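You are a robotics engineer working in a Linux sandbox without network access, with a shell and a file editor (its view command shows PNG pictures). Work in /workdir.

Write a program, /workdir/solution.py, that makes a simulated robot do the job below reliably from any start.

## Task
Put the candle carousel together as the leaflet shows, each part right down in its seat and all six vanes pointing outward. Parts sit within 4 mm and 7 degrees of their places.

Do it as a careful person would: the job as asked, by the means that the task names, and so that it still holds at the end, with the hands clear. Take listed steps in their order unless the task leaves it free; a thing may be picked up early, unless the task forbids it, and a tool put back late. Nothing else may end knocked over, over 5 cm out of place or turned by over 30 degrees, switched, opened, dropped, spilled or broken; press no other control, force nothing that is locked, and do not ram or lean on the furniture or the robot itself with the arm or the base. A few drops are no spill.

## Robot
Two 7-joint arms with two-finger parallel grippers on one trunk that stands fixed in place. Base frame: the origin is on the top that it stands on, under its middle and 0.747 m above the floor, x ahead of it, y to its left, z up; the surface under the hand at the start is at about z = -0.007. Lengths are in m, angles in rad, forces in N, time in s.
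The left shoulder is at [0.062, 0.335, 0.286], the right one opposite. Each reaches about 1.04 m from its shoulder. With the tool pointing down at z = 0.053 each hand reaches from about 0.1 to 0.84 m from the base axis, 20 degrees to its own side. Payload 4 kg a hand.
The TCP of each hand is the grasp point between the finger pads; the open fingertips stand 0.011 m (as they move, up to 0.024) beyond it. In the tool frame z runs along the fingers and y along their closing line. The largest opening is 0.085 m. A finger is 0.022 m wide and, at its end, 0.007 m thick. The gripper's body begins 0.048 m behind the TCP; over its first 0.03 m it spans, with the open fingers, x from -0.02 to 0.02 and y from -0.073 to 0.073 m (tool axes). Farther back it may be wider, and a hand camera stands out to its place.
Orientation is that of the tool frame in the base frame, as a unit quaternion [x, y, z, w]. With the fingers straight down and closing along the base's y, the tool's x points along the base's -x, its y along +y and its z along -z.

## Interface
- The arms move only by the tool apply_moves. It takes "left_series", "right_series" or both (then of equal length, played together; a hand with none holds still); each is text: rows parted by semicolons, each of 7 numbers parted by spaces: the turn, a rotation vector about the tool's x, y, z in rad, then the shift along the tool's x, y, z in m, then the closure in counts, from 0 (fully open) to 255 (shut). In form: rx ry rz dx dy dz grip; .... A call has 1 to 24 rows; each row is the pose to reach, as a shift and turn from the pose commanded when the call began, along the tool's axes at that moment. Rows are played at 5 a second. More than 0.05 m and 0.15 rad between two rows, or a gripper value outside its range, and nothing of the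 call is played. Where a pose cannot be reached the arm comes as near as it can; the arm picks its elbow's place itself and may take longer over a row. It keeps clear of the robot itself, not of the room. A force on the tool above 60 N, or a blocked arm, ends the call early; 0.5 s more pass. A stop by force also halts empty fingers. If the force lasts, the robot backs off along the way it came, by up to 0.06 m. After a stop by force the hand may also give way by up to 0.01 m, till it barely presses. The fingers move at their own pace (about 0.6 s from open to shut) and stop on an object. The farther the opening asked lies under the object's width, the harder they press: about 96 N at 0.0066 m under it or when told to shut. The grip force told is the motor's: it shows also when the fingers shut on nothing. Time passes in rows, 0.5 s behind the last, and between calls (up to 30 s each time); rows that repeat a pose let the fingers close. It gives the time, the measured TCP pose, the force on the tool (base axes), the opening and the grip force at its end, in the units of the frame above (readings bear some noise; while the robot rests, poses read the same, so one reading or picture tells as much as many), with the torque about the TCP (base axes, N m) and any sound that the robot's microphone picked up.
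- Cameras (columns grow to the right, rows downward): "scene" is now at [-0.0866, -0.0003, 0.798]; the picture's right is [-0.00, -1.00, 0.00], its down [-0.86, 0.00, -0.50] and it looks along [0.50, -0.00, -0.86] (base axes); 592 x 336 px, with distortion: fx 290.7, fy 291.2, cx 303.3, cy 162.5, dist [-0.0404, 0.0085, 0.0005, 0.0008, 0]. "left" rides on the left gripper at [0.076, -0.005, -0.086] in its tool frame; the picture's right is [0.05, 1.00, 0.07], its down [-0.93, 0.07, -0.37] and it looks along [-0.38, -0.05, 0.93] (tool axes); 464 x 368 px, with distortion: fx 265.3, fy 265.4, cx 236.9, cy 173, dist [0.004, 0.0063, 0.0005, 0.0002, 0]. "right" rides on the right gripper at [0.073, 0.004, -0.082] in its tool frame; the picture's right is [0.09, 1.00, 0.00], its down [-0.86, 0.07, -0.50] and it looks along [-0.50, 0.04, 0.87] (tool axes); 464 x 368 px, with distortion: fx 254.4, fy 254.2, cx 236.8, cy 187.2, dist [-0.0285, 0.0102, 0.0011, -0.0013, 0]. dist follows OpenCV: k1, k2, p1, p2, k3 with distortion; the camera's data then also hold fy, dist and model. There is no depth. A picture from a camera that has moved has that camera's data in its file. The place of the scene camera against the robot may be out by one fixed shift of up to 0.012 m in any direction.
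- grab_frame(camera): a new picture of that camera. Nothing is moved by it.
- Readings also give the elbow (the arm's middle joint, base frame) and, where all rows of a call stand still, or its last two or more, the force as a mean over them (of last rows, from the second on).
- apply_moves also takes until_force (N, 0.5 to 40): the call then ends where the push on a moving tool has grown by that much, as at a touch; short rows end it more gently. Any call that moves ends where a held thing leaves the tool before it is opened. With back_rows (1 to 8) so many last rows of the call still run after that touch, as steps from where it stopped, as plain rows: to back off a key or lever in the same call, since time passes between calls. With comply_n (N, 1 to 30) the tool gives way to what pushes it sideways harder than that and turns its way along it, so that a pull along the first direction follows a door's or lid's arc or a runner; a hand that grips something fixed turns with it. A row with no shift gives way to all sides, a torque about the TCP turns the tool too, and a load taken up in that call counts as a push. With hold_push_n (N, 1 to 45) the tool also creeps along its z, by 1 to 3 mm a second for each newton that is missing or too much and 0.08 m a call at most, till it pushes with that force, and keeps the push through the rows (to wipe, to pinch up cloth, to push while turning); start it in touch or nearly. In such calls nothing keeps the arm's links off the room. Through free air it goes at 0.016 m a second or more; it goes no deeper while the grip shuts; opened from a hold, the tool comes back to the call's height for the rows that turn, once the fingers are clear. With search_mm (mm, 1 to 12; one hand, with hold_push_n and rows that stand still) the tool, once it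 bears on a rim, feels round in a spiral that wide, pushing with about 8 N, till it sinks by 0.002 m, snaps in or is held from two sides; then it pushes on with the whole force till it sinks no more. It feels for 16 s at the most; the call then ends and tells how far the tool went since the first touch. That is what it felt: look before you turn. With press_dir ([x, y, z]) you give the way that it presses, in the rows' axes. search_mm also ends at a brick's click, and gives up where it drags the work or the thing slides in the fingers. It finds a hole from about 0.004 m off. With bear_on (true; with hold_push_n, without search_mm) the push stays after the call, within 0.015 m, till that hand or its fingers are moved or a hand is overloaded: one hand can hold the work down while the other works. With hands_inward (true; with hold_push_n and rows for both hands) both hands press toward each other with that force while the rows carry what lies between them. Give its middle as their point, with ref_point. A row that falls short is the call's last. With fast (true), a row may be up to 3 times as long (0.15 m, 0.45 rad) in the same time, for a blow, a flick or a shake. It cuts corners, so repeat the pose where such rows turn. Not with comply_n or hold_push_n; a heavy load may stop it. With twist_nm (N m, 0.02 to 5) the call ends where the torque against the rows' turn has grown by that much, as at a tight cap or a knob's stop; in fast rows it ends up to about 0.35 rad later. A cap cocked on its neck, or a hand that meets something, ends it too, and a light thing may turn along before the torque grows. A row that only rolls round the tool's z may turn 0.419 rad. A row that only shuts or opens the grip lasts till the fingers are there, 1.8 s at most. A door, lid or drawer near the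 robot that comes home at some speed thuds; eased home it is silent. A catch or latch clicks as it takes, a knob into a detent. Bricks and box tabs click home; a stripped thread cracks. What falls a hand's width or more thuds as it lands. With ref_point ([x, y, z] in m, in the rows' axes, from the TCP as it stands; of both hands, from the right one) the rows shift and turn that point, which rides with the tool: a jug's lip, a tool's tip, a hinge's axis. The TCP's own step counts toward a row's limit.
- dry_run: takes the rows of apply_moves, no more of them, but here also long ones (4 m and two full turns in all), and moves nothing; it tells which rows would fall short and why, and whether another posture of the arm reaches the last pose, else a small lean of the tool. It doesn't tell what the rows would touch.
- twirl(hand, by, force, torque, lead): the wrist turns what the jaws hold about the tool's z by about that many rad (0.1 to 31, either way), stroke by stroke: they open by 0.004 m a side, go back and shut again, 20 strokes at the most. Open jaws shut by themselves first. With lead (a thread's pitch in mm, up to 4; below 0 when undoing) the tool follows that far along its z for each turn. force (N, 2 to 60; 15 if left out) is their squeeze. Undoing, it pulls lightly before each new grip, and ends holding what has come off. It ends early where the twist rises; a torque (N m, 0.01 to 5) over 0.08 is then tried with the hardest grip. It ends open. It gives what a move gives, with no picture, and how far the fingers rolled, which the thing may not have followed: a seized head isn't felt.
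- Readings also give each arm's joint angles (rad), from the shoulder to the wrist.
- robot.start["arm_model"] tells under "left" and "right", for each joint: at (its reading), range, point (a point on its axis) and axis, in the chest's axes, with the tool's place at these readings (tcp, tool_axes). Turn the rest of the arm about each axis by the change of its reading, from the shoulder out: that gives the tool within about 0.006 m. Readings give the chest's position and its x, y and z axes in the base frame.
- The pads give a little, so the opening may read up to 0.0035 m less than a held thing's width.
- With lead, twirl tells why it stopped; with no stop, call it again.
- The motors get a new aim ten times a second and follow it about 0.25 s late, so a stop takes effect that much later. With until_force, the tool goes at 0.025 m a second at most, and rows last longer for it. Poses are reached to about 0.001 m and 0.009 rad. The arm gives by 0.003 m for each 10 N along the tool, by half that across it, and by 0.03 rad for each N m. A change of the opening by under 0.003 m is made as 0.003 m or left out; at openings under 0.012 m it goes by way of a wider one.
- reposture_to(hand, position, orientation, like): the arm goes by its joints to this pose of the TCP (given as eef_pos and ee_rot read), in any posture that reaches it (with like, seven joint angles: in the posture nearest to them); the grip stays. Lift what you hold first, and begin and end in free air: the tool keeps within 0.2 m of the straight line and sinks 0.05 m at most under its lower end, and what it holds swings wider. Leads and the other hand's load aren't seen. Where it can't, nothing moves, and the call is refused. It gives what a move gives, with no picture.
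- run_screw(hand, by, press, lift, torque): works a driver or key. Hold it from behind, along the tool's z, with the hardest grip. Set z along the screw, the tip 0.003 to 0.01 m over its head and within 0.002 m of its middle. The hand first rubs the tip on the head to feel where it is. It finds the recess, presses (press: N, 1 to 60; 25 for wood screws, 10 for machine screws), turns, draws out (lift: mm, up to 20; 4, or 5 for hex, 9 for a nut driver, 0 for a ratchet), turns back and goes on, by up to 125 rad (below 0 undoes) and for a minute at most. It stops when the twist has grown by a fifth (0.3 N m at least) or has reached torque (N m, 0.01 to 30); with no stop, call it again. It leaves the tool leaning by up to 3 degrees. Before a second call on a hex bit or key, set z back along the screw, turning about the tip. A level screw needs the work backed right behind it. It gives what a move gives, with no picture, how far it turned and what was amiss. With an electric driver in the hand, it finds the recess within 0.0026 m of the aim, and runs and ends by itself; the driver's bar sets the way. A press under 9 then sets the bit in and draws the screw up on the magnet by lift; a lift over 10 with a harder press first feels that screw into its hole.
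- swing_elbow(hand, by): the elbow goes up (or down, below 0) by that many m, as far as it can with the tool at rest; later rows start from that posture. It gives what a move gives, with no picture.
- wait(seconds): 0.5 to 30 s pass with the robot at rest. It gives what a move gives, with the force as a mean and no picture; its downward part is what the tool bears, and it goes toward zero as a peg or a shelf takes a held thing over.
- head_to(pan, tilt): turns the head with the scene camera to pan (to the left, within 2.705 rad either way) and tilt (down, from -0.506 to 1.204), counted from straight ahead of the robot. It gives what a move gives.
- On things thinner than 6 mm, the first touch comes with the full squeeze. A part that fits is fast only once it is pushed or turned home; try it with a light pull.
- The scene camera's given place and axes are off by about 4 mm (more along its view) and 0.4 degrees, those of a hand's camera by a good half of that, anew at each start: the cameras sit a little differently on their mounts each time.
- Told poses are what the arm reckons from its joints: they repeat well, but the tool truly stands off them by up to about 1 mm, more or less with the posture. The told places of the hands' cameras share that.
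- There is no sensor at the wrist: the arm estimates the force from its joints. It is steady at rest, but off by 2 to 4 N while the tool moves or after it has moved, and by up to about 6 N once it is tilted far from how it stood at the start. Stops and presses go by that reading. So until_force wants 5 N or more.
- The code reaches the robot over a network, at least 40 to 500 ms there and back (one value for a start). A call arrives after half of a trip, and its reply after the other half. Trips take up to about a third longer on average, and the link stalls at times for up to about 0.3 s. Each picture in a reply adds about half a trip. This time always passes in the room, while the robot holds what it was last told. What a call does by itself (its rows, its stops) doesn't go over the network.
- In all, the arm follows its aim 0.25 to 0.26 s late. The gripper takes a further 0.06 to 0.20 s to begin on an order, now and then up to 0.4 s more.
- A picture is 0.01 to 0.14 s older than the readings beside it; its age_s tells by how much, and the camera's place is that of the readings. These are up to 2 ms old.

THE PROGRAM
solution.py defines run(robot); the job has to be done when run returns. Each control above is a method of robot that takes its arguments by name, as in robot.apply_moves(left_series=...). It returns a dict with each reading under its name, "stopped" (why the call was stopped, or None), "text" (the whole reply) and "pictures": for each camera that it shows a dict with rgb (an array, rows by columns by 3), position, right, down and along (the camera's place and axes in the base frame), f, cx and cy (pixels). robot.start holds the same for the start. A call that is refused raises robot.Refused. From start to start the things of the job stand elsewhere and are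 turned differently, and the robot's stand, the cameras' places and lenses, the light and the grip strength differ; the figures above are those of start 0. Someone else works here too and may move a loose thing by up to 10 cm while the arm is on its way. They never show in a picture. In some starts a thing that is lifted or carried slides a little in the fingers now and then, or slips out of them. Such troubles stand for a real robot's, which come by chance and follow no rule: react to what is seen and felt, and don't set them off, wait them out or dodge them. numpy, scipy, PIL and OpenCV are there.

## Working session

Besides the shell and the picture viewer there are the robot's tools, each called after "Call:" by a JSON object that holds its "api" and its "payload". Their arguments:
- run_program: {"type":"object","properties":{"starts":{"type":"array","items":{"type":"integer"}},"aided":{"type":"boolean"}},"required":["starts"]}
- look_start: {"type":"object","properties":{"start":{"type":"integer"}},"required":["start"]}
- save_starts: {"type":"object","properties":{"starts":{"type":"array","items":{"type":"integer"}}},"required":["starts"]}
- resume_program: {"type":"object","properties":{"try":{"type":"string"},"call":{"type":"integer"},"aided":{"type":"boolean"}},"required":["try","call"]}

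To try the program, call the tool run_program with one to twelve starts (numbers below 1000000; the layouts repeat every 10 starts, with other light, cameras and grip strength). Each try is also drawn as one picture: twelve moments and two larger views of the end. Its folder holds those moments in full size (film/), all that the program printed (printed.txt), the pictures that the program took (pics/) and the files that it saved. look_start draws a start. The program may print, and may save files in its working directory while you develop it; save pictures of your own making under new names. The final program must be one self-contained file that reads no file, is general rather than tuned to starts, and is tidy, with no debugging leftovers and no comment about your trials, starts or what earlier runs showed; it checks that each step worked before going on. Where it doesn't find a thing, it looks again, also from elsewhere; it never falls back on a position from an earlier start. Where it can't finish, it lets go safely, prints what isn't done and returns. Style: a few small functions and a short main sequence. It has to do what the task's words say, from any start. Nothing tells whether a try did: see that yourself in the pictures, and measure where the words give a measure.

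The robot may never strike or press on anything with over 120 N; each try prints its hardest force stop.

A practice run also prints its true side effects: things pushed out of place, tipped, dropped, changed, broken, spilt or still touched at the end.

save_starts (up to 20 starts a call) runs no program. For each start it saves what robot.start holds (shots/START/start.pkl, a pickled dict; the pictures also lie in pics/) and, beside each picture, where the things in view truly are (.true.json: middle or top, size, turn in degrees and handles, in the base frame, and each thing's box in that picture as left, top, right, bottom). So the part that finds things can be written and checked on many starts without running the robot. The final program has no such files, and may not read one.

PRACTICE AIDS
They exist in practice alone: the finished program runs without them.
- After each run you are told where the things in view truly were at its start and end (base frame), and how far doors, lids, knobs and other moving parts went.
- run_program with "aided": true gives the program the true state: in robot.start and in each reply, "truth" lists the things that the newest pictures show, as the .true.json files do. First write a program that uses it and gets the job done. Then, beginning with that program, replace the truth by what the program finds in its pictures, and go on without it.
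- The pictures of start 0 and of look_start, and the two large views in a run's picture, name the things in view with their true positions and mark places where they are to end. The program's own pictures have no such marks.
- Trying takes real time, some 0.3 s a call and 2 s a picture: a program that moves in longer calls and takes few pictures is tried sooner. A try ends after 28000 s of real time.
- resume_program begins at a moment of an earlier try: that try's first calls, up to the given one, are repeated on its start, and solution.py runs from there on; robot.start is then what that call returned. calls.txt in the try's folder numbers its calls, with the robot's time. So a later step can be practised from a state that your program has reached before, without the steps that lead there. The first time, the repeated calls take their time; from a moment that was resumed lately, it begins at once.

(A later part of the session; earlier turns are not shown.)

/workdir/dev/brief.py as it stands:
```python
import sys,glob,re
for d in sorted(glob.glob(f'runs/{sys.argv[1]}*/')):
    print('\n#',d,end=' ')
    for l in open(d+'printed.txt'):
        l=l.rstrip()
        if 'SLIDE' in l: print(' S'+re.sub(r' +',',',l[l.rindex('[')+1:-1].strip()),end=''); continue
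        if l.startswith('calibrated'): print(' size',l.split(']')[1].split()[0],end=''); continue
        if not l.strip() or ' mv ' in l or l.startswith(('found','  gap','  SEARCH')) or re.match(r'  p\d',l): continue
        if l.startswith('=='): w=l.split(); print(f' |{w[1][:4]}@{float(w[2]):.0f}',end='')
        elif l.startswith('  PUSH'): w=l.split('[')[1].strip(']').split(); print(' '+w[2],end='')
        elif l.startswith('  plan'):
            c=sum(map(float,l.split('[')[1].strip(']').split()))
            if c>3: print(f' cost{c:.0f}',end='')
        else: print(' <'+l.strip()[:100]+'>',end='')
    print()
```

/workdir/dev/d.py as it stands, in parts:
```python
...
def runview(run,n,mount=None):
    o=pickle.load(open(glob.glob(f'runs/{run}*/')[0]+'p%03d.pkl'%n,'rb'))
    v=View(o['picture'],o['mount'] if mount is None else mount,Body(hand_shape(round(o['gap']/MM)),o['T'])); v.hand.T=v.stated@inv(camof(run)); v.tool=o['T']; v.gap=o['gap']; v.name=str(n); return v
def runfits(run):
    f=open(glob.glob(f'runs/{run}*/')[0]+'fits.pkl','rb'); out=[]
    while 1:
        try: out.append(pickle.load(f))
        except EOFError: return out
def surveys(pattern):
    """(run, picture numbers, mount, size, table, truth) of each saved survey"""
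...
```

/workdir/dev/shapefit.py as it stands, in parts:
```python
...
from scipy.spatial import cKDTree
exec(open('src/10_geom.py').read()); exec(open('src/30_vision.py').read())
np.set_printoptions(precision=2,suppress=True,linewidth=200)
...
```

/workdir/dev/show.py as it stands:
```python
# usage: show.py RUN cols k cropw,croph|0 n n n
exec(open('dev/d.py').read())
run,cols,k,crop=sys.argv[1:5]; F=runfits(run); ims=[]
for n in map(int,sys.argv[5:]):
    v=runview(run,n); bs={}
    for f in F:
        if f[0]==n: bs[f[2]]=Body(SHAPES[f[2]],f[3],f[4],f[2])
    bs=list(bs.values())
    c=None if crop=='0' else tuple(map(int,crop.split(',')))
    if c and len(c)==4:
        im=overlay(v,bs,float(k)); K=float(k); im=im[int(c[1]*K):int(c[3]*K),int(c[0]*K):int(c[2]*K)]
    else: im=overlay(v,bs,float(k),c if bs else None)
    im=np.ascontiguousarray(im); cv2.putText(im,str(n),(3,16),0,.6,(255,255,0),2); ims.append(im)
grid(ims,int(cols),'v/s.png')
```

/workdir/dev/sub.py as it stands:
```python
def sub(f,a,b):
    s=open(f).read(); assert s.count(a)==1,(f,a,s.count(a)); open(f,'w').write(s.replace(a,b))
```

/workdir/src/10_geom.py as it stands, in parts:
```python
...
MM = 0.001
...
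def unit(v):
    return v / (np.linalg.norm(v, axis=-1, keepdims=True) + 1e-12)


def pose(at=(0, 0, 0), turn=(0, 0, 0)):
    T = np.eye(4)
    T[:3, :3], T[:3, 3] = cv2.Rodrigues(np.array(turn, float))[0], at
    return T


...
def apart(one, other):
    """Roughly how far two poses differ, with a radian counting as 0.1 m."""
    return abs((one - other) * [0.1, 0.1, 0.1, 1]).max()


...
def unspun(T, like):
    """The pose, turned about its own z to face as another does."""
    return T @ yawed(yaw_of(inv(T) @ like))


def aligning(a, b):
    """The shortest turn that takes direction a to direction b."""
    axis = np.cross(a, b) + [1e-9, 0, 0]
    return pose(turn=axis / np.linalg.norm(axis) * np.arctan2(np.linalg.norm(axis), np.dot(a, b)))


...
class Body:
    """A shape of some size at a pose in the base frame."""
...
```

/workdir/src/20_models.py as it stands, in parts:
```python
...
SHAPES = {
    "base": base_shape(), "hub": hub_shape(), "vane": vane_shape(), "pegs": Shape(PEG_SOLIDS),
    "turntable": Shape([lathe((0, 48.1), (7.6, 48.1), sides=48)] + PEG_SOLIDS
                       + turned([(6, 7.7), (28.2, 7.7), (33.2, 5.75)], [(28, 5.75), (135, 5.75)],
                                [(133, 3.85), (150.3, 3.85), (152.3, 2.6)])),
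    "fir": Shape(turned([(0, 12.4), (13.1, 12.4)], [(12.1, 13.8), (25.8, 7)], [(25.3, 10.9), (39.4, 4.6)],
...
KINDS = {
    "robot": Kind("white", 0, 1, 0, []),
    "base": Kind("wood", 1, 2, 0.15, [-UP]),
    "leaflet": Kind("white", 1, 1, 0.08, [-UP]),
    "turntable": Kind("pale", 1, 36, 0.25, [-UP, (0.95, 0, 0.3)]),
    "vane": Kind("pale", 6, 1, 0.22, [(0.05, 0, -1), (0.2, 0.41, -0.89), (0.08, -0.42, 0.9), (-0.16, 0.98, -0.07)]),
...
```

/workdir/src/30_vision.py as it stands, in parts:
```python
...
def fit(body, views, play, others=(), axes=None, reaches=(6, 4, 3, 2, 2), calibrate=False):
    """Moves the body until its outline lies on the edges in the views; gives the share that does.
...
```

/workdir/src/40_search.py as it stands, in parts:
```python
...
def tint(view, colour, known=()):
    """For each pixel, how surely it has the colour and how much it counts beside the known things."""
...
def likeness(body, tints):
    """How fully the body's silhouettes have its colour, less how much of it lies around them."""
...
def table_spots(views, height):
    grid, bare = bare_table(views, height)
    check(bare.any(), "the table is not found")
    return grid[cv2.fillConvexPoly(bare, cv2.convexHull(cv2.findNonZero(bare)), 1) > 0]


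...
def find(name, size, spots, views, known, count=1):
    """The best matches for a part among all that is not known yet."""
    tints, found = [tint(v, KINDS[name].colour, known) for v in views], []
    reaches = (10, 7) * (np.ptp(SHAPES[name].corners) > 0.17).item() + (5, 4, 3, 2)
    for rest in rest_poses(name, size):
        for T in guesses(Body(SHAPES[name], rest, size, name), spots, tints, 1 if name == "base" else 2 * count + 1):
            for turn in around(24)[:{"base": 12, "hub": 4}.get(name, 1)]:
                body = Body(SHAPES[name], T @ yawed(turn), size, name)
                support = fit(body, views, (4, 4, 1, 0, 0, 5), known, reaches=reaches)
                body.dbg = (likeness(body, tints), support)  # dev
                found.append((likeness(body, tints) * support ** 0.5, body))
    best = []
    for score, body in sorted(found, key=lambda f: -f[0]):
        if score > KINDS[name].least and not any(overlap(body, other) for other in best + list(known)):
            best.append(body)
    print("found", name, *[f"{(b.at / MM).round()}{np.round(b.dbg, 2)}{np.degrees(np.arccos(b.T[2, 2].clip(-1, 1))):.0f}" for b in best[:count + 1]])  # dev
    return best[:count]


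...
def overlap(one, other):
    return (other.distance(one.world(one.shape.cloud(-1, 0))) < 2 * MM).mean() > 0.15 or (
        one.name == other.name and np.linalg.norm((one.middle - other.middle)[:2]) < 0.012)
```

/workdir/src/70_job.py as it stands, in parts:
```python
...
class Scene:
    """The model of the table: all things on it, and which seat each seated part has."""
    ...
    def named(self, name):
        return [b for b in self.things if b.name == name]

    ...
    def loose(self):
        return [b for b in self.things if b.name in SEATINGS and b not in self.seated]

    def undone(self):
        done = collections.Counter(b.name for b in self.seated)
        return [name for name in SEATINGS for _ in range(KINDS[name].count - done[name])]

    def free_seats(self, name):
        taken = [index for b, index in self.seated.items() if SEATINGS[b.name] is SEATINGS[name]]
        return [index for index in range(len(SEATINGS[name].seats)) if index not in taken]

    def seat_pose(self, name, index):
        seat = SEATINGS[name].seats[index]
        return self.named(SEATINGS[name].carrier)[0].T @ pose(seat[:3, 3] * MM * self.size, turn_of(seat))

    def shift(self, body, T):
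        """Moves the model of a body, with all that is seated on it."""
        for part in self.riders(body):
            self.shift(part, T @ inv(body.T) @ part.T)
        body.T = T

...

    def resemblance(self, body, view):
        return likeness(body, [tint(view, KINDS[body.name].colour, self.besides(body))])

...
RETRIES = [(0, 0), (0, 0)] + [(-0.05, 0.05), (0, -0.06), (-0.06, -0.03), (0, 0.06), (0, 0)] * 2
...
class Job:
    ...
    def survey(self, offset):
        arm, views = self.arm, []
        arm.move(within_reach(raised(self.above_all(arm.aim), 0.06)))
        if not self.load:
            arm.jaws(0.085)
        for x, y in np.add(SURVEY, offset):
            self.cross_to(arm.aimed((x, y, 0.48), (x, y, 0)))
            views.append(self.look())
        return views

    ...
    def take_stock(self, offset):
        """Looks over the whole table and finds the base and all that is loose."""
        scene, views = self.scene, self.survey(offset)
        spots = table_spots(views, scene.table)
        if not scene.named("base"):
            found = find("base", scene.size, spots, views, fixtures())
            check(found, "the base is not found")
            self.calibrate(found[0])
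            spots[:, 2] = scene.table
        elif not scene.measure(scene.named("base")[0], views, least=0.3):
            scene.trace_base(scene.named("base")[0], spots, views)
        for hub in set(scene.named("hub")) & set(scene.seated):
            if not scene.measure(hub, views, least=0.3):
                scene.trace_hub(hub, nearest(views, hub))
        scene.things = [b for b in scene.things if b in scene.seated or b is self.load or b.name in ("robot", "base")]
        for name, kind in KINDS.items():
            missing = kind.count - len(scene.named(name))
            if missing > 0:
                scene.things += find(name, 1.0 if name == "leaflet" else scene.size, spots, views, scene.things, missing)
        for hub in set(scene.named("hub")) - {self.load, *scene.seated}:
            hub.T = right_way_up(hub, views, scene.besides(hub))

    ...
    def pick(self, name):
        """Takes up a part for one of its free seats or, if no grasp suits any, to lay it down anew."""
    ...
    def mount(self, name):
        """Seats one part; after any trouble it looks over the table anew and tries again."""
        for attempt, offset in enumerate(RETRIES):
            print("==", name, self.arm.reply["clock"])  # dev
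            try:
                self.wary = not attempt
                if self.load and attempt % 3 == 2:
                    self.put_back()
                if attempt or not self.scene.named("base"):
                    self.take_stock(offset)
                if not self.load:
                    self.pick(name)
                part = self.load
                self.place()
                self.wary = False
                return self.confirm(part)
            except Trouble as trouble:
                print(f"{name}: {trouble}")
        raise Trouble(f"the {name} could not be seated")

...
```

```bash
cd /workdir && cat dev/L.sh dev/B.sh; ls; ls -d */027*; bash dev/L.sh 027_start142 740 1100 150 | head -120
```

```text
awk -v a="$2" -v b="$3" '/^== /{t=$3+0; on=(t>=a-1 && t<b-1)} on' runs/$1/printed.txt | grep -v '^\s*$' | sed -E 's/\[[-0-9. ]{26,}\]//; s/stopped in row [0-9]+ \(right hand\)://; s/, .press_dir.*\]//; s/ +/ /g' | cut -c1-${4:-150}
python dev/brief.py $1 | sed -E 's/ S[-0-9.,]+/ S/g; s/<REFUSED ([0-9]) [^>]*>/R\1/g; s/: it slipped out of the fingers/ slip/g; s/it had to be laid down anew/laid/g; s/<INJECTED [a-z]*> //g' | cut -c1-1500
build.py
dev
pics
runs
shots
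solution.py
src
start0
v
runs/027_start121
runs/027_start133
runs/027_start140
runs/027_start142
runs/027_start144
runs/027_start145
runs/027_start146
runs/027_start148
== vane 760.9
 plan [5.8 1.5 1.5 1.5]
 mv t=765 [ 622. -251. 238.] e [-0.1 -0.6 -0.2] [0.1 0.2 0.1] F [0.2, 1.7, -2.9] gap 85.3 swing 
 p115 approach vane q 0.58 0.69 [-0.8 -0.6 0.4] [-1.2 0.7 0.3]
 mv t=769 [ 622. -250. 74.] e [-0.4 0.1 -0.2] [ 0. -0.2 -0.2] F [0.7, 0.5, -2.1] gap 25.5 
 p116 approach vane q 0.53 0.67 [-0.2 -0.2 0.4] [0.7 0. 0. ]
 mv t=772 [ 622. -251. 43.] e [-0.1 0.2 -0.3] [-0.2 0.1 -0.2] F [0.2, 0.5, -0.8] gap 25.5 {'until_force': 6} 
 mv t=772 [ 622. -251. 43.] e [0. 0.2 0.1] [-0.1 -0.1 -0.2] F [0.2, 0.4, -0.5] gap 9.2 
 gap 0.0092 0.0092 Hold(point=(13, 0, 5.6), width=9.6, reach=3.6, slack=8, yaw=0, roll=0)
 p117 gripped vane q 0.00 0.00 [0. 0.2 0. ] [-0. 0.1 -0.1]
 mv t=774 [ 622. -251. 68.] e [0.5 0.4 0.3] [-0.1 -0.1 -0.2] F [0.0, 1.4, -3.0] gap 9.2 
 mv t=776 [ 621. -251. 254.] e [-0.4 0.3 0.2] [-0.1 -0.1 -0.1] F [0.9, 0.7, -2.0] gap 9.2 
 mv t=781 [ 376. -130. 254.] e [ 0. 0.4 -0.1] [-0. -0. 0.1] F [1.1, -1.3, -1.9] gap 9.2 swing 
 p118 in hand load q 0.68 0.68
 p118 carrier base q 0.52 0.52 [-0.2 0.2 0.2] [0. 0. 0.]
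 p118 carrier hub q 0.61 0.61 [ 0. -0.6 -0.5] [-0.3 0.3 0.2]
 mv t=784 [ 376. -131. 237.] e [-0.2 -0.4 0.4] [ 0.2 0.2 -0.2] F [0.8, 1.4, 1.2] gap 9.2 
 p119 in hand load q 0.71 0.71
 p119 carrier hub q 0.63 0.63 [-0.2 0.1 -0.3] [ 0.1 0.3 -0.1]
 mv t=786 [ 377. -130. 212.] e [ 0.4 -0.1 -0.1] [ 0.1 -0.2 0. ] F [0.8, 0.4, -0.4] gap 9.2 {'until_force': 7} 
 p120 in hand load q 0.72 0.72
 p120 carrier hub q 0.59 0.59 [-0.2 -0.1 -0. ] [ 0.1 -0.1 -0. ]
 mv t=787 [ 377. -130. 212.] e [0.7 0. 0.3] [ 0. -0. 0.] F [0.7, 0.3, -0.4] gap 9.2 {'until_force': 7} 
 mv t=792 [ 376. -130. 193.] e [0. 0.1 8.7] [ 0. -0. 0.] F [-0.1, -0.6, -0.4] gap 9.2 {'until_force': 7} the force on the tool changed by as much as w
 PUSH vane 0 [0. 0.1 1.7]
 mv t=793 [ 376. -130. 193.] e [ 0. 0. -0.1] [-0. 0. 0.] F [0.3, -0.7, -1.7] gap 18.0 
 mv t=794 [ 376. -130. 224.] e [ 0.2 -0.2 0.7] [ 0.1 -0.1 0. ] F [0.3, 0.8, -2.9] gap 18.0 
 mv t=795 [ 376. -130. 241.] e [-0.2 -0.2 0.1] [ 0.1 -0.1 0. ] F [0.4, 1.4, -4.2] gap 18.0 
 mv t=797 [ 376. -130. 241.] e [-0.1 -0.2 0.1] [-0. -0. -0.] F [0.4, 1.2, -4.1] gap 85.3 
 p121 seated vane q 0.44 0.44 [-0.4 -0.6 0.1] [ 1.4 0.1 -0.2]
== vane 796.6
 plan [4.3 1.9 1.9]
 mv t=807 [ 702. -361. 238.] e [-0.4 0.2 -0.1] [-0.1 -0. 0.2] F [-1.7, 0.8, -2.4] gap 85.3 swing 
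 p122 approach vane q 0.72 0.72 [-0.7 -1.2 0.5] [-0.7 -0.9 0.2]
 mv t=810 [ 693. -358. 262.] e [ 0.1 0.7 -0. ] [-0.2 -0. 0. ] F [-1.0, -0.1, -2.2] gap 85.3 swing 
 mv t=811 [ 694. -349. 241.] e [-0.1 -0.2 -0.8] [ 0. 0.3 -0.2] F [-2.7, -1.0, -1.6] gap 85.3 swing 
 mv t=815 [ 694. -349. 66.] e [-0.1 0. 0.4] [0. 0.1 0. ] F [-0.4, 0.6, -1.2] gap 25.5 
 p123 approach vane q 0.67 0.73 [-0.2 0.1 -0.7] [ 0.3 0.4 -0.2]
 mv t=818 [ 701. -362. 31.] e [-0.7 0.1 -0.3] [-0.2 -0.2 0. ] F [-1.0, -0.9, 0.0] gap 25.5 {'until_force': 6} 
 mv t=819 [ 702. -362. 32.] e [0.6 0.3 0.7] [-0.2 0.1 0.1] F [0.7, -1.2, 0.9] gap 9.2 
 gap 0.0092 0.0092 Hold(point=(13, 0, 5.6), width=9.6, reach=3.6, slack=8, yaw=0, roll=0)
 p124 gripped vane q 0.00 0.00 [-0.2 -0. 0. ] [0.1 0. 0.2]
 mv t=820 [ 701. -362. 56.] e [-0.3 0. 0.1] [-0.1 0.2 0.2] F [-1.1, -0.3, -2.8] gap 9.2 
 mv t=822 [ 701. -362. 251.] e [-0.3 0.6 0.4] [ 0.1 -0.1 -0.2] F [-0.1, -0.5, -2.6] gap 9.2 
 mv t=836 [ 409. -131. 260.] e [-0.1 -0.3 0.1] [ 0.1 0.1 -0.2] F [0.6, 1.9, -2.6] gap 9.2 swing 
 p125 in hand load q 0.55 0.55
 p125 carrier base q 0.46 0.46 [-0.4 -0.1 0.5] [0. 0. 0.1]
 p125 carrier hub q 0.58 0.58 [ 0.7 0.2 -0.1] [ 1.2 -0.6 -0.3]
 mv t=839 [ 409. -131. 256.] e [ 0.2 0.1 -0.4] [-0.3 -0.2 0. ] F [-1.3, 1.2, -2.4] gap 9.2 swing 
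 mv t=840 [ 409. -131. 239.] e [0.2 0.3 0.4] [-0.3 -0.2 0. ] F [0.0, 1.2, -1.0] gap 9.2 
 p126 in hand load q 0.59 0.78 SLIDE [0.6 3.2 5.4]
 p126 carrier hub q 0.61 0.61 [ 0.4 -0.3 -0.3] [-0.4 -0.3 -0.1]
 mv t=842 [ 408. -129. 218.] e [ 0. 0.5 -0.3] [0. 0.1 0.1] F [1.2, 0.4, 0.8] gap 9.2 {'until_force': 7} 
 p127 in hand load q 0.55 0.66 SLIDE [1.6 4.8 5. ]
 p127 carrier hub q 0.64 0.64 [-0.2 0.2 -0.3] [0.7 0.3 0.2]
 mv t=843 [ 408. -130. 219.] e [ 0.3 -0.1 -0.2] [ 0.1 -0.2 -0.1] F [1.0, 0.9, 0.0] gap 9.2 {'until_force': 7} 
 p128 in hand load q 0.54 0.60 SLIDE [0.2 3.6 0. ]
 p128 carrier hub q 0.60 0.60 [0.3 0.3 0. ] [ 0.6 -0.6 -0.2]
 mv t=845 [ 409. -132. 218.] e [-0.3 -0.2 0.1] [ 0.2 0.1 -0.1] F [-1.3, 0.4, -1.1] gap 9.2 {'until_force': 7} 
 p129 in hand load q 0.69 0.84 SLIDE [0.6 3.4 5.8]
 p129 carrier hub q 0.62 0.62 [-0.1 -0.1 -0. ] [-0.3 0.4 0.3]
 mv t=846 [ 408. -130. 218.] e [-0.4 -0.5 0.3] [-0.1 -0. -0.2] F [-0.8, 0.3, -1.4] gap 9.2 {'until_force': 7} 
 mv t=851 [ 409. -130. 200.] e [ 1. 0.1 10.4] [ 0. -0.1 -0.2] F [0.1, -1.6, 1.7] gap 0.0 {'until_force': 7} the force on the tool changed by as much a
vane: it slipped out of the fingers
== vane 851.2
 mv t=852 [ 408. -130. 299.] e [-1.3 -0.2 -0.5] [-0. -0. -0.] F [-0.2, 0.2, -3.0] gap 0.0 
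 mv t=854 [ 408. -130. 299.] e [-1.2 -0.2 -0.7] [-0.1 0.1 0. ] F [0.0, 0.0, -2.9] gap 85.3 
 mv t=859 [ 413. -404. 369.] e [-0.1 -0.6 -0.2] [ 0.2 -0.1 0.1] F [0.7, 2.8, -1.6] gap 85.3 swing 
 mv t=862 [ 641. -388. 370.] e [-0. 0.5 0.3] [-0.1 0.2 0.1] F [-0.8, 2.3, -2.3] gap 85.3 swing 
 mv t=864 [ 640. -172. 369.] e [-0.1 0.8 -0.1] [-0.2 0.2 -0.1] F [-0.8, 1.2, -1.8] gap 85.3 swing 
 mv t=866 [ 440. -186. 370.] e [ 0.1 -0.1 0.3] [-0. -0. 0.1] F [-0.6, 0.9, -2.3] gap 85.3 swing 
 mv t=869 [387. 36. 369.] e [-0.6 0.5 -0. ] [-0.1 0. -0.3] F [1.1, 0.8, -1.6] gap 85.3 swing 
 mv t=871 [218. 106. 370.] e [-0.8 0.4 0.6] [-0. 0.1 -0.1] F [-0.6, 1.7, -1.7] gap 85.3 swing 
 mv t=873 [ 191. -129. 369.] e [ 0.1 -0.3 -0. ] [-0.1 -0. 0. ] F [-0.1, 2.4, -1.4] gap 85.3 swing 
 p136 carrier base q 0.44 0.44 [ 0.9 0.5 -0.3] [-0. 0. -0.1]
 p136 carrier hub q 0.52 0.52 [-0.4 -0.1 0.5] [ 0. 0.7 -0.1]
found leaflet [ 509. -402. -8.][0.55 0.13]0
found vane [ 541. -315. 17.][0.77 0.54]3 [ 577. -278. 17.][0.8 0.5]3 [ 549. -327. 11.][0.6 0.2]27
found rack [ 630. -222. -6.][0.78 0.51]0
 plan [ 2.9 1.9 40. ]
 mv t=893 [ 594. -295. 237.] e [ 0.5 0.1 -0.2] [-0.1 0. 0. ] F [-1.6, 1.8, -1.3] gap 85.3 swing 
 p137 approach vane q 0.62 0.71 [-1.2 -0.8 0.5] [-1.7 1.6 0. ]
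 mv t=896 [ 594. -295. 240.] e [-0. -0.3 -0.6] [ 0.1 0.2 -0.2] F [-1.1, 0.3, -1.1] gap 85.3 swing 
 mv t=900 [ 594. -295. 74.] e [ 0.3 -0.1 -0.3] [-0.1 -0. 0. ] F [-0.5, -1.1, -2.2] gap 26.0 
 p138 approach vane q 0.60 0.63 [-0. -0. 0.7] [0.1 0.5 0.2]
 mv t=902 [ 594. -295. 45.] e [ 0.1 -0.1 -0.1] [-0.1 -0. -0.2] F [-1.4, -0.7, -1.3] gap 26.0 {'until_force': 6} 
 mv t=903 [ 594. -295. 45.] e [ 0.1 -0.1 0.1] [-0.1 -0.2 -0.2] F [-1.6, -0.3, -1.1] gap 9.2 
 gap 0.0092 0.0092 Hold(point=(13, 0, 5.6), width=9.6, reach=3.6, slack=8, yaw=0, roll=0)
 p139 gripped vane q 0.00 0.00 [-0.5 0.3 -0.1] [-0.1 -0. 0.3]
 mv t=905 [ 594. -295. 70.] e [-0. -0.4 -0.1] [-0.1 -0.2 -0.2] F [-1.9, 1.7, -3.0] gap 9.2 
 mv t=906 [ 594. -295. 259.] e [-0.3 0. 0.3] [ 0. 0.2 -0.1] F [-0.4, 0.4, -2.1] gap 9.2 
 mv t=919 [366. -70. 264.] e [ 0.1 -0. 0.5] [-0.2 -0.2 -0.1] F [1.6, -0.1, -0.9] gap 9.2 swing 
 p140 in hand load q 0.73 0.73
 p140 carrier base q 0.46 0.46 [-0.4 0. -0. ] [-0. 0. -0.]
 p140 carrier hub q 0.48 0.48 [-0.5 0.3 -0.2] [-0.3 0.1 -0.3]
 mv t=922 [366. -69. 256.] e [ 0.3 0. -0.4] [-0.2 0.1 -0.1] F [0.4, -0.9, -3.1] gap 9.2 swing 
 mv t=923 [366. -69. 239.] e [ 0.4 0.2 -0.2] [-0. -0.1 0.1] F [-0.9, 1.1, -0.2] gap 9.2 
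 p141 in hand load q 1.01 1.01
 p141 carrier hub q 0.44 0.44 [ 0.5 -0.8 -0.1] [-0. 0.2 -0.8]
 mv t=925 [367. -70. 215.] e [-0.1 -0.4 0.2] [ 0. -0.3 0.2] F [-0.6, 0.7, -1.3] gap 9.2 {'until_force': 7} 
 p142 in hand load q 1.04 1.04
 p142 carrier hub q 0.42 0.42 [-0.1 -0.1 -0. ] [ 0. -0.1 1.2]
 mv t=927 [366. -70. 215.] e [0.3 0.1 0.2] [-0.1 -0.1 0.1] F [0.1, 1.3, -1.3] gap 9.2 {'until_force': 7} 
 p143 in hand load q 1.04 1.04
 p143 carrier hub q 0.40 0.40 [-0.1 0.1 -0. ] [-0. -0.1 -0.2]
 mv t=928 [366. -70. 215.] e [ 0.4 -0.2 0.2] [-0. -0.1 0.2] F [0.1, 1.1, -1.3] gap 9.2 {'until_force': 7} 
 mv t=933 [366. -70. 196.] e [0. 0.2 8.8] [-0. -0.1 0.2] F [-0.8, 1.2, -1.4] gap 9.2 {'until_force': 7} the force on the tool changed by as much as wa
 PUSH vane 0 [0.1 0.2 1.8]
 mv t=934 [366. -70. 196.] e [ 0. -0. 0.] [ 0. -0. 0.] F [-0.7, 1.3, -1.3] gap 18.0 
 mv t=935 [366. -71. 226.] e [ 0.5 -0.5 0.6] [ 0.1 0. -0.3] F [-1.0, 1.7, -4.1] gap 17.5 
 mv t=936 [366. -70. 243.] e [ 0. -0.3 -0.1] [ 0.1 0. -0.3] F [-1.6, 3.6, -4.4] gap 18.0 
 mv t=937 [366. -70. 243.] e [-0.1 -0.2 -0.1] [ 0.1 0. -0.3] F [-1.4, 3.6, -4.7] gap 85.3 
 mv t=940 [366. -71. 243.] e [ 0.2 -0.5 -0. ] [-0.1 -0.2 0.2] F [-2.3, 0.2, -2.8] gap 85.3 swing 
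 p144 seated vane q 0.45 0.45 [ 0.5 -0.3 -0. ] [-0.7 -0.3 -0.7]
== vane 939.6
 plan [ 3. 40.]
 mv t=953 [ 558. -331. 239.] e [0.2 0.4 0.3] [ 0.1 -0. -0.1] F [0.3, 1.9, -2.6] gap 85.3 swing 
 p145 approach vane q 0.58 0.03 [-1.4 -1.2 0.4] [-2.1 2. 0.6]
vane: the vane is not where it was seen
== vane 952.9
```

```bash
cd /workdir && python dev/show.py 027_start142 3 1 0 126 129 133 141 143 145 && python dev/tr.py 027_start142 vane,vanes 133 | head -20; cat dev/tr.py
```

```text
133 [ 440.1 -186.4  369.5] [('vane', [0.427, -0.155, 0.164], -54.0, [0.145, 0.182]), ('vane', [0.454, -0.097, 0.165], 6.0, [0.147, 0.183]), ('vane', [0.325, -0.109, 0.165], -174.0, [0.147, 0.183]), ('vane', [0.363, -0.162, 0.164], -114.0, [0.145, 0.183])]
import sys,pickle,glob
d=glob.glob(f'runs/{sys.argv[1]}*/')[0]
for n in sys.argv[3:]:
    o=pickle.load(open(d+'p%03d.pkl'%int(n),'rb'))
    print(n,(o['T'][:3,3]*1000).round(1),[(t['name'][-6:],t['centre'],t['yaw'],t['foot_top_z']) for t in o['truth'] or [] if any(t['name'].endswith(k) for k in sys.argv[2].split(','))])
```

View /workdir/v/s.png

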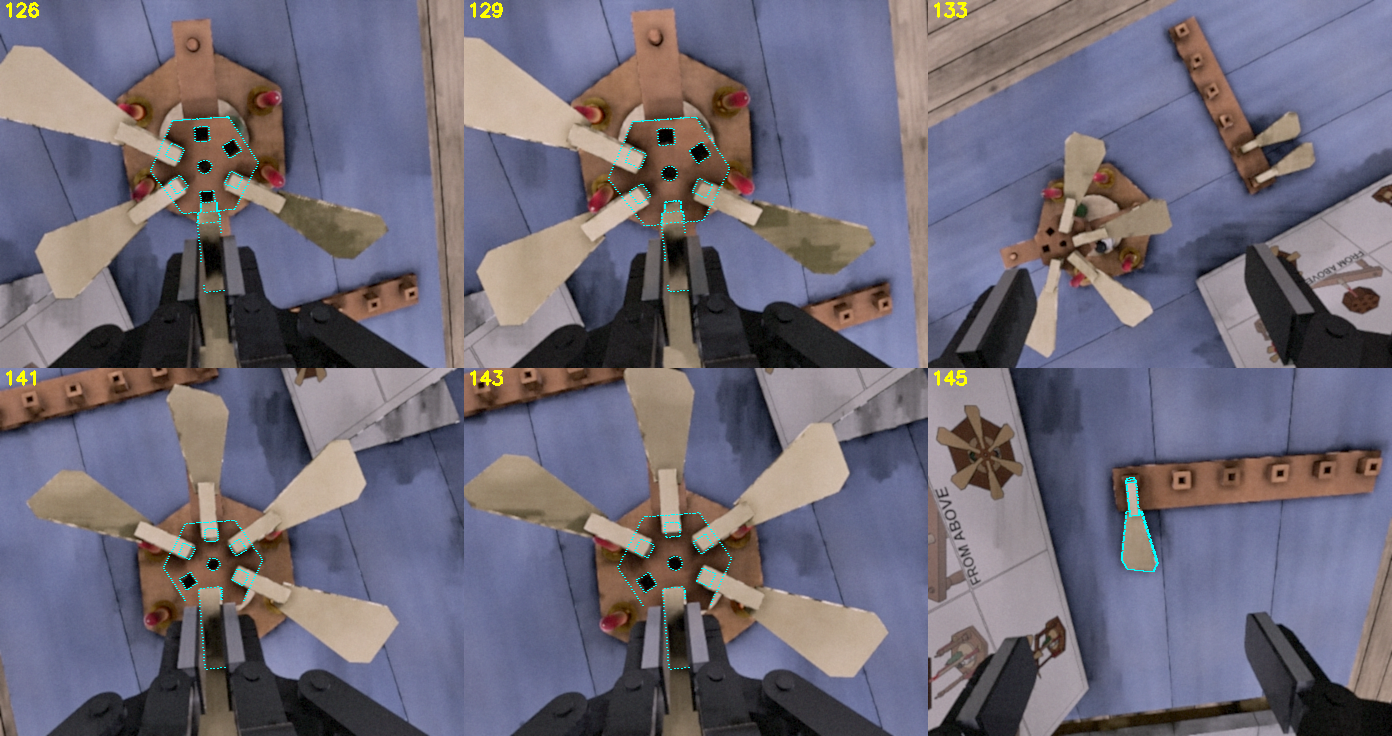

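```bash
cd /workdir && cat dev/scene.py dev/d.py dev/sub.py dev/tail.py build.py
```

```text
exec(open('dev/d.py').read())
import io
def scene_of(pat,k=0):
    fn=f'/tmp/scene_{pat}_{k}.pkl'
    if not os.path.exists(fn):
        S=surveys(pat); size,B=truebodies(S[0][3]); run,ns,m,truth=S[k]
        V=[runview(run,n,m.copy()) for n in ns]; base=[b for b in B if b.name=='base'][0]; spots=table_spots(V,base.at[2]); known=fixtures()+[base]
        with contextlib.redirect_stdout(io.StringIO()):
            for n,kd in list(KINDS.items())[2:]: known+=find(n,1.0 if n=='leaflet' else size,spots,V,known,kd.count)
        run,ns,m,_=S[-1]
        pickle.dump(([(b.name,b.T,b.size) for b in known[3:]],free_spot([runview(run,n,m.copy()) for n in ns],base.at[2],known)),open(fn,'wb'))
    L,spot=pickle.load(open(fn,'rb')); s=Scene(); s.things+=[Body(SHAPES[n],T,z,n) for n,T,z in L]; b=s.named('base')[0]; s.size,s.table,s.spot=b.size,b.at[2],spot
    return s
def assemble(s,upto):
    for n in s.undone():
        if n==upto: break
        s.things=[b for b in s.things if b.name!=n or b in s.seated]
        i=s.free_seats(n)[0]; b=Body(SHAPES[n],s.seat_pose(n,i),s.size,n); s.things.append(b); s.seated[b]=i
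def show(p):
    if not p.part: return 'none'
    T=p.part.T@p.tool
    return f'{p.cost:.1f} x{p.hold.point[0]} yaw{p.hold.yaw} roll{p.hold.roll:.0f} pitch{np.degrees(np.arcsin(p.tool[0,2])):.0f} tilt{np.degrees(np.arccos(-T[2,2])):.0f} goal{p.goal}'
def both(s,b):
    n=b.name; t0=time.time(); H=HOLDS[n]+ROUGH_HOLDS.get(n,[]); o=s.besides(b)
    p=best_plan(b,HOLDS[n],[s.seat_pose(n,i) for i in s.free_seats(n)],o,s.table,[]); t1=time.time(); L=layings(b,s.spot,LAYINGS.get(n,[-UP]))
    q=best_plan(b,H,L,o,s.table,[]) if not p.part else Plan(); x=''
    if not q.part and not p.part:
        A=layings(b,s.spot,[(1,0,0) if n=="hub" else -b.T[2,:3]]); c=np.array([best_plan(b.posed(T),H,L,o,s.table,[]).cost for T in A]); x=f'via({(c<25).sum()}) '
        if (c<25).any(): x+=show(best_plan(b,H,A[c<25],o,s.table,[]))
    print('  ',n,(b.at/MM).round(),f'{np.degrees(np.arccos(b.T[2,2])):.0f}','| direct',show(p),'| lay',show(q),x,f'{time.time()-t0:.0f}s',flush=True)
    return p,q
import glob,pickle,time,sys,os
exec(open('dev/shapefit.py').read())
for f in sorted(glob.glob('src/*.py')): exec(compile(open(f).read(),f,'exec'))
NAMES={'carousel base':'base','turntable':'turntable','toy fir':'fir','toy snowman':'snowman','turned post':'post','cross beam':'beam','small candle':'candle','vane hub':'hub','vane':'vane'}
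def loadview(f,mount,gap,M):
    pic=list(pickle.load(open(f,'rb'))['pictures'].values())[0]
    v=View(pic,mount,None); v.hand=Body(hand_shape(round(gap/MM)),v.stated@inv(M)); v.name=f; return v
def data(st):
    D=f'runs/006_start{st}/'; M=mountof2(st); mount=np.eye(4); o=pickle.load(open(D+'start.pkl','rb'))
    get=lambda n:[loadview(f,mount,0.085,M) for f in sorted(glob.glob(D+n+'*.pkl'))]
    bodies=[Body(SHAPES[NAMES[t['name']]],yawed(np.radians(t['yaw']),[*t['centre'][:2],t['foot_top_z'][0]]),1.0,NAMES[t['name']]) for t in o['truth'] if t['name'] in NAMES and t['name']!='vane']
    return get,mount,bodies,o['truth']
@functools.lru_cache(None)
def camof(run):
    o=pickle.load(open(glob.glob(f'runs/{run}*/')[0]+'p001.pkl','rb')); return o['camera'] if 'camera' in o else inv(o['T'])@View(o['picture'],np.eye(4),None).stated
def runview(run,n,mount=None):
    o=pickle.load(open(glob.glob(f'runs/{run}*/')[0]+'p%03d.pkl'%n,'rb'))
    v=View(o['picture'],o['mount'] if mount is None else mount,Body(hand_shape(round(o['gap']/MM)),o['T'])); v.hand.T=v.stated@inv(camof(run)); v.tool=o['T']; v.gap=o['gap']; v.name=str(n); return v
def runfits(run):
    f=open(glob.glob(f'runs/{run}*/')[0]+'fits.pkl','rb'); out=[]
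    while 1:
        try: out.append(pickle.load(f))
        except EOFError: return out
def surveys(pattern):
    """(run, picture numbers, mount, size, table, truth) of each saved survey"""
    out=[]
    for d in sorted(glob.glob(f'runs/{pattern}*/')):
        if os.path.exists(d+'surveys.pkl'): out+=pickle.load(open(d+'surveys.pkl','rb')); continue
        P=[pickle.load(open(f,'rb')) for f in sorted(glob.glob(d+'p[0-9]*.pkl'))]; res=[]
        hi=[abs(p['picture']['position'][2]-.48)<.003 for p in P]; k=0
        while k<len(P):
            if all(hi[k:k+7]) and k+7<=len(P):
                truth={(t['name'],*t['centre']):t for p in P[k:k+7] for t in p.get('truth') or []}
                res.append((d[5:-1],list(range(k+1,k+8)),P[-1]['mount'],list(truth.values()))); k+=7
            else: k+=1
        pickle.dump(res,open(d+'surveys.pkl','wb')); out+=res
    return out
def truebodies(truth):
    s=[t['size'][2] for t in truth if t['name']=='turntable'][0]/.1523
    return s,[Body(SHAPES[NAMES[t['name']]],yawed(np.radians(t['yaw']),[*t['centre'][:2],t['foot_top_z'][0]]),s,NAMES[t['name']]) for t in truth if t['name'] in NAMES and t['name']!='vane']
def sub(f,a,b):
    s=open(f).read(); assert s.count(a)==1,(f,a,s.count(a)); open(f,'w').write(s.replace(a,b))


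# dev helpers
import pickle, traceback
DEV = dict(n=0)
np.set_printoptions(precision=2, suppress=True, linewidth=200)
def dev_picture(arm, picture):
    DEV["n"] += 1
    pickle.dump(dict(picture={k: v for k, v in picture.items()}, T=arm.T, gap=arm.gap, truth=DEV.get("truth"), mount=arm.mount.copy(), camera=arm.camera), open("p%03d.pkl" % DEV["n"], "wb"))
def dev_move(arm, options):
    r = arm.reply; e = (arm.T[:3, 3] - arm.aim[:3, 3]) / MM
    print("      mv t=%.0f" % r["clock"], np.round(arm.T[:3, 3] / MM), "e", e.round(1), np.degrees(turn_of(arm.T @ inv(arm.aim))).round(1), "F", r["right_contact_force"], "gap %.1f" % (arm.gap / MM), np.round(r["right_joint angles"], 1), options or "", r["stopped"] or "", r.get("sound", "") or "")
    if r["stopped"] and "until_force" not in options or "search_mm" in options: print("      mv TEXT", [l for l in r["text"].split("\n") if not l.startswith(("left_", "right_", "chest", "head", "clock"))])
def dev_fit(what, body, before, view, support, like, axes=None):
    R = np.eye(3) if axes is None else axes[:3, :3]
    print("  p%d" % DEV["n"], what, body.name, "q %.2f %.2f" % (support, like), ((body.at - before[:3, 3]) @ R / MM).round(1), (np.degrees(turn_of(body.T @ inv(before))) @ R).round(1))
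    pickle.dump((DEV["n"], what, body.name, body.T, body.size, before), open("fits.pkl", "ab"))
def dev_track(slide, scores):
    print("  p%d" % DEV["n"], "in hand", "load", "q %.2f %.2f" % tuple(scores), *(["SLIDE", slide] if slide.any() else []))
def dev_save(what, body):
    pickle.dump((DEV["n"], what, body.name, body.T, body.size, body.T), open("fits.pkl", "ab"))
_run = run
def run(robot):
    class R:
        def __getattr__(self, k): return getattr(robot, k)
        def grab_frame(self, **k):
            r = robot.grab_frame(**k); DEV["truth"] = r.get("truth"); return r
    try: _run(R())
    except Trouble as t: print("GAVE UP", t)
    except Exception: print(traceback.format_exc())
    print('\n' * 700 + ' ' * 3000)
import glob,sys
s="\n\n".join(open(f).read() for f in sorted(glob.glob('src/*.py')))
if sys.argv[1:]==['final']: s="".join(l for l in s.splitlines(True) if not l.rstrip().endswith('# dev'))
else: s+=open('dev/tail.py').read()+"".join(open(f'dev/{n}.py').read() for n in sys.argv[1:])
open('solution.py','w').write(s); compile(s,'solution.py','exec'); print(s.count('\n'),'lines')
```

```bash
cd /workdir && export OMP_NUM_THREADS=1 OPENBLAS_NUM_THREADS=1 && cp -r src /tmp/src_027 && python - <<'E'
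exec(open('dev/sub.py').read())
sub('src/10_geom.py','''    axis = np.cross(a, b) + [1e-9, 0, 0]
    return pose(turn=axis / np.linalg.norm(axis) * np.arctan2(np.linalg.norm(axis), np.dot(a, b)))
''','''    axis = np.cross(a, b)
    return pose(turn=unit(axis) * np.arctan2(np.linalg.norm(axis), np.dot(a, b)))
''')
E
grep -n "aligning\|resting(" src/*.py
cat > dev/seats.py <<'E'
exec(open('dev/scene.py').read())
def rebuilt(run,upto):
    s=Scene(); F=[f for f in runfits(run) if f[0]<=upto]
    for n,what,name,T,size,before in F:
        if what=='carrier' and name=='base':
            if not s.named('base'): s.things.append(Body(SHAPES[name],T,size,name)); s.size=size; s.table=T[2,3]
            else: s.shift(s.named('base')[0],T)
        elif what=='seated':
            free=s.free_seats(name)
            near=[b for b in s.named(name) if np.linalg.norm(b.at-T[:3,3])<0.008]
            if near or not free: continue
            i=min(free,key=lambda i:np.linalg.norm(s.seat_pose(name,i)[:3,3]-T[:3,3])); b=Body(SHAPES[name],T,size,name); s.things.append(b); s.seated[b]=i
        elif what=='pegs' or what=='carrier' and name in('hub','beam'):
            if s.named(name): s.shift(s.named(name)[0],T)
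    return s
def test(s,name,V):
    out=[]
    for i in s.free_seats(name):
        seat=s.seat_pose(name,i); b=Body(SHAPES[name],seat,s.size,name)
        q=fit(b,V,(2,2,6,3,3,3),s.things); out.append((q,apart(unspun(b.T,seat),seat)/MM))
    return '%.2f/%.1f'%max(out)
if __name__=='__main__':
  R=collections.defaultdict(list)
  for pat in sys.argv[1:]:
    for run,ns,m,truth in surveys(pat):
        if ns[0]<5: continue
        s=rebuilt(run,ns[-1])
        if not s.named('base'): continue
        V=[runview(run,n,m.copy()) for n in ns]
        if s.undone(): n=s.undone()[0]; R[n,'-'].append(test(s,n,V))
        if s.seated:
            b=list(s.seated)[-1]; del s.seated[b]; s.things.remove(b); R[b.name,'+'].append(test(s,b.name,V))
  for k in sorted(R): print(*k,*sorted(R[k]))
E
time python dev/seats.py 024 025 026 027
```

```text
src/10_geom.py:86:def aligning(a, b):
src/40_search.py:75:def resting(name, size, down):
src/40_search.py:77:    T = aligning(unit(np.array(down)), -UP)
src/40_search.py:84:    return [raised(resting(name, size, down), 8.6 * MM * size * (name == "vane" and k == 0))
src/50_arm.py:22:    return pose(T[:3, 3], share * turn_of(aligning(T[:3, 2], -UP))) @ pose(turn=turn_of(T))
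src/60_plan.py:106:    return np.vstack([placings([spot + UP * 2 * MM], around(12)) @ resting(part.name, part.size, down) for down in downs])
beam + 0.56/0.7 0.56/0.9 0.61/0.8 0.63/1.3
beam - 0.08/2.6 0.09/1.0 0.09/1.4 0.09/2.4 0.10/1.5 0.10/3.6 0.11/1.6 0.11/2.1 0.11/2.1 0.11/2.1 0.11/2.3 0.11/4.3 0.11/4.5 0.12/1.1 0.12/1.4 0.12/1.9 0.12/2.4 0.12/3.6 0.12/5.0 0.12/5.7 0.12/6.2 0.13/1.4 0.13/1.8 0.13/2.6 0.13/6.0
candle + 0.48/2.7
candle - 0.22/5.2
fir + 0.35/2.1 0.36/1.9 0.36/2.1 0.38/1.5 0.39/1.4
fir - 0.05/7.0 0.05/7.2 0.06/5.9 0.06/5.9 0.06/6.0 0.06/6.2 0.06/6.3 0.06/6.5 0.06/6.7 0.06/6.8 0.07/2.1 0.07/2.2 0.07/2.4 0.08/2.6 0.08/2.6 0.08/3.0 0.08/3.0 0.08/4.3 0.08/5.0 0.08/7.6 0.09/1.1 0.09/1.3 0.09/1.4 0.09/12.2 0.09/3.0 0.09/3.5 0.09/5.0 0.09/5.4 0.09/7.5 0.09/8.2 0.10/1.2 0.10/2.5 0.10/5.4 0.10/6.3 0.10/7.5 0.11/3.0 0.12/3.7 0.14/5.0 0.16/3.8
hub + 0.61/0.8 0.62/2.0 0.63/2.0 0.69/1.3
hub - 0.08/2.3 0.09/1.8 0.09/6.9 0.13/3.3
post + 0.38/0.7 0.39/0.7 0.39/0.9 0.40/0.7 0.40/1.2 0.40/1.5 0.40/1.7 0.42/0.5 0.42/0.9 0.42/0.9 0.43/0.7 0.43/0.7 0.44/0.5 0.44/0.5 0.44/0.7 0.45/0.8 0.45/1.1 0.46/0.5 0.46/0.8 0.46/0.8 0.46/1.0 0.47/0.6 0.47/0.7 0.47/1.0 0.47/1.2
post - 0.13/0.7
snowman + 0.49/0.8
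snowman - 0.08/5.6 0.08/7.6 0.09/5.3 0.10/7.4 0.12/4.0
turntable + 0.48/0.5 0.49/0.3 0.49/0.4 0.50/0.4 0.50/0.4 0.51/0.2 0.51/0.3 0.51/0.4 0.51/0.4 0.51/0.5 0.51/0.7 0.52/0.3 0.52/0.5 0.53/0.4 0.53/0.5 0.53/0.5 0.54/0.5 0.55/0.3 0.55/0.3 0.55/0.5 0.55/0.5 0.55/0.7 0.56/0.4 0.56/0.4 0.56/0.5 0.56/0.5 0.56/0.5 0.56/0.5 0.56/0.6 0.56/0.6 0.56/0.6 0.57/0.2 0.57/0.4 0.57/0.5 0.57/0.6 0.57/0.6 0.57/0.9 0.59/0.9 0.60/0.5
turntable - 0.04/1.5 0.04/1.7
vane + 0.53/4.1 0.54/5.2 0.56/4.8 0.57/3.5 0.57/4.9 0.57/5.4 0.58/4.4 0.58/6.9 0.59/4.3 0.59/4.8 0.59/6.2 0.60/3.7 0.60/4.6 0.60/4.8 0.60/4.9 0.60/5.2 0.60/5.6 0.60/6.7 0.61/4.7 0.61/4.8 0.61/5.7 0.61/5.8 0.61/5.8 0.61/6.2 0.62/3.4 0.62/5.6 0.63/5.1 0.63/6.4 0.64/4.8 0.66/4.6 0.69/5.0 0.69/5.5 0.70/5.6
vane - 0.05/2.5 0.06/2.3 0.06/2.9 0.06/4.5 0.07/1.5 0.07/1.7 0.07/2.5 0.07/3.3 0.07/3.5 0.07/3.8 0.07/5.3 0.08/0.8 0.08/1.3 0.08/6.0 0.09/2.4 0.09/3.3 0.09/7.7 0.10/4.0 0.10/7.3 0.11/5.5 0.11/6.9 0.14/4.3 0.47/3.2 0.47/4.1 0.49/2.9 0.49/3.4 0.50/2.5 0.51/4.3 0.52/3.3 0.52/3.9 0.53/3.1 0.54/4.1 0.55/4.9 0.56/4.7 0.57/3.6 0.57/4.7 0.59/3.2
real	1m46.765s
user	1m39.596s
sys	0m2.659s
```

```bash
cd /workdir && export OMP_NUM_THREADS=1 OPENBLAS_NUM_THREADS=1 && python - <<'E'
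exec(open('dev/sub.py').read())
f='src/70_job.py'
sub(f,'''    def resemblance(self, body, view):
''','''    def search_seats(self, name, views):
        """Looks for a part that has dropped into a seat; unless it is right down, it counts as loose."""
        parts = {i: Body(SHAPES[name], self.seat_pose(name, i), self.size, name) for i in self.free_seats(name)}
        support, index = max((fit(part, views, (2, 2, 6, 3, 3, 3), self.things), i) for i, part in parts.items())
        print("seats", name, round(support, 2), index, (parts[index].T - self.seat_pose(name, index))[:3, 3] / MM)  # dev
        if support > 0.3:
            self.things.append(parts[index])
            if np.linalg.norm(parts[index].at - self.seat_pose(name, index)[:3, 3]) < 3 * MM:
                self.seated[parts[index]] = index

    def resemblance(self, body, view):
''')
sub(f,'''        for name, kind in KINDS.items():
            missing = kind.count - len(scene.named(name))
''','''        if not self.load:
            scene.search_seats(scene.undone()[0], views)
        for name, kind in KINDS.items():
            missing = kind.count - len(scene.named(name))
''')
sub(f,'''        for attempt, offset in enumerate(RETRIES):
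''','''        count = len(self.scene.seated)
        for attempt, offset in enumerate(RETRIES):
''')
sub(f,'''                if not self.load:
                    self.pick(name)
''','''                if len(self.scene.seated) > count:
                    return
                if not self.load:
                    self.pick(name)
''')
sub(f,'''            except Trouble as trouble:
                print(f"{name}: {trouble}")
''','''            except (Trouble, ValueError, self.arm.robot.Refused) as trouble:
                print(f"{name}: {trouble}")
''')
f='src/40_search.py'
sub(f,'''        if score > KINDS[name].least and not any(overlap(body, other) for other in best + list(known)):
            best.append(body)
''','''        if score > KINDS[name].least and not any(overlap(body, other) for other in best + list(known)):
            if not best or likeness(body, [tint(v, KINDS[name].colour, known + best) for v in views]) > 0.6 * score:
                best.append(body)
''')
E
cat > /tmp/t1.py <<'E'
exec(open('dev/seats.py').read().replace("__name__=='__main__'","0"))
for pat in sys.argv[1:]:
  for run,ns,m,truth in surveys(pat)[1:3]:
    s=rebuilt(run,ns[-1])
    if not s.named('base'): continue
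    V=[runview(run,n,m.copy()) for n in ns]; spots=table_spots(V,s.table); t=time.time()
    print(run,ns[0],s.undone()); s.search_seats(s.undone()[0],V)
    s.things+=find('leaflet',1.0,spots,V,s.things)
    find('vane',s.size,spots,V,s.things,6-len(s.named('vane'))+2); print(time.time()-t)
E
python /tmp/t1.py 027_start142 027_start146
```

```text
027_start142 14 ['turntable', 'fir', 'snowman', 'candle', 'candle', 'candle', 'candle', 'post', 'post', 'beam', 'hub', 'vane', 'vane', 'vane', 'vane', 'vane', 'vane']
seats turntable 0.04 0 [ 1.14 -0.4  -0.41]
found leaflet [ 538. -415.   -3.][0.53 0.2 ]0
found vane [ 692. -383.   11.][0.79 0.58]27 [ 541. -315.   18.][0.83 0.52]3 [ 649. -204.   17.][0.8  0.54]3 [ 577. -278.   18.][0.81 0.5 ]3 [ 684. -167.   18.][0.77 0.54]3 [ 613. -241.   17.][0.79 0.51]3
12.048171043395996
027_start142 130 ['vane', 'vane', 'vane']
seats vane 0.55 2 [-0.15 -0.33  0.64]
found leaflet [ 510. -404.   -7.][0.54 0.13]0
found vane [ 541. -315.   17.][0.78 0.54]3 [ 577. -278.   17.][0.8 0.5]3
9.797141075134277
027_start146 95 ['vane', 'vane', 'vane', 'vane', 'vane', 'vane']
seats vane 0.09 3 [-0.15  0.33  2.45]
found leaflet [ 459. -455.  -15.][0.65 0.4 ]0
found vane [ 565. -402.    5.][0.83 0.54]155 [ 592. -336.   13.][0.83 0.53]3 [ 629. -298.   13.][0.86 0.5 ]3 [ 667. -261.   13.][0.85 0.5 ]3 [ 742. -185.   12.][0.79 0.57]3 [ 704. -223.   12.][0.82 0.53]3
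14.975051641464233
027_start146 137 ['vane']
seats vane 0.07 5 [1.   1.09 1.23]
found leaflet [ 456. -450.  -12.][0.66 0.15]0
found vane [ 563. -403.    5.][0.8  0.53]155
7.60390043258667
```

```bash
cd /workdir && export OMP_NUM_THREADS=1 OPENBLAS_NUM_THREADS=1 && python build.py && grep -n "^== post\|^== beam" runs/027_start142/printed.txt; for r in runs/02[4-7]*; do echo -n "$r "; grep -h "PUSH" $r/printed.txt | awk '{c[$2]++} END {for (k in c) printf "%s:%d ", k, c[k]; print ""}'; done
```

```text
1381 lines
317:== post 466.2
362:== post 518.2
428:== beam 588.8
runs/024_start114 
runs/025_start130 turntable:1 
runs/025_start131 snowman:1 fir:1 turntable:1 candle:17 post:2 
runs/025_start133 snowman:1 fir:71 vane:6 beam:1 hub:1 turntable:1 candle:4 post:2 
runs/025_start135 snowman:1 fir:11 turntable:1 candle:4 post:2 
runs/025_start137 snowman:1 fir:1 vane:6 beam:1 hub:1 turntable:1 candle:6 post:4 
runs/025_start139 snowman:1 fir:2 vane:6 beam:1 hub:1 turntable:1 candle:4 post:2 
runs/026_start130 
runs/027_start121 snowman:1 fir:1 vane:6 beam:1 hub:1 turntable:1 candle:4 post:2 
runs/027_start133 snowman:2 fir:1 vane:8 beam:1 hub:1 turntable:1 candle:4 post:2 
runs/027_start140 snowman:2 fir:1 vane:4 beam:1 hub:1 turntable:1 candle:4 post:2 
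runs/027_start142 snowman:1 fir:1 vane:26 beam:1 hub:1 turntable:1 candle:4 post:15 
runs/027_start144 snowman:1 fir:1 vane:6 beam:1 hub:1 turntable:1 candle:4 post:2 
runs/027_start145 snowman:2 fir:1 vane:6 beam:1 hub:1 turntable:1 candle:4 post:2 
runs/027_start146 snowman:1 fir:1 vane:6 beam:1 hub:1 turntable:1 candle:5 post:2 
runs/027_start148 snowman:1 fir:1 vane:6 beam:1 hub:1 turntable:1 candle:4 post:2 
```

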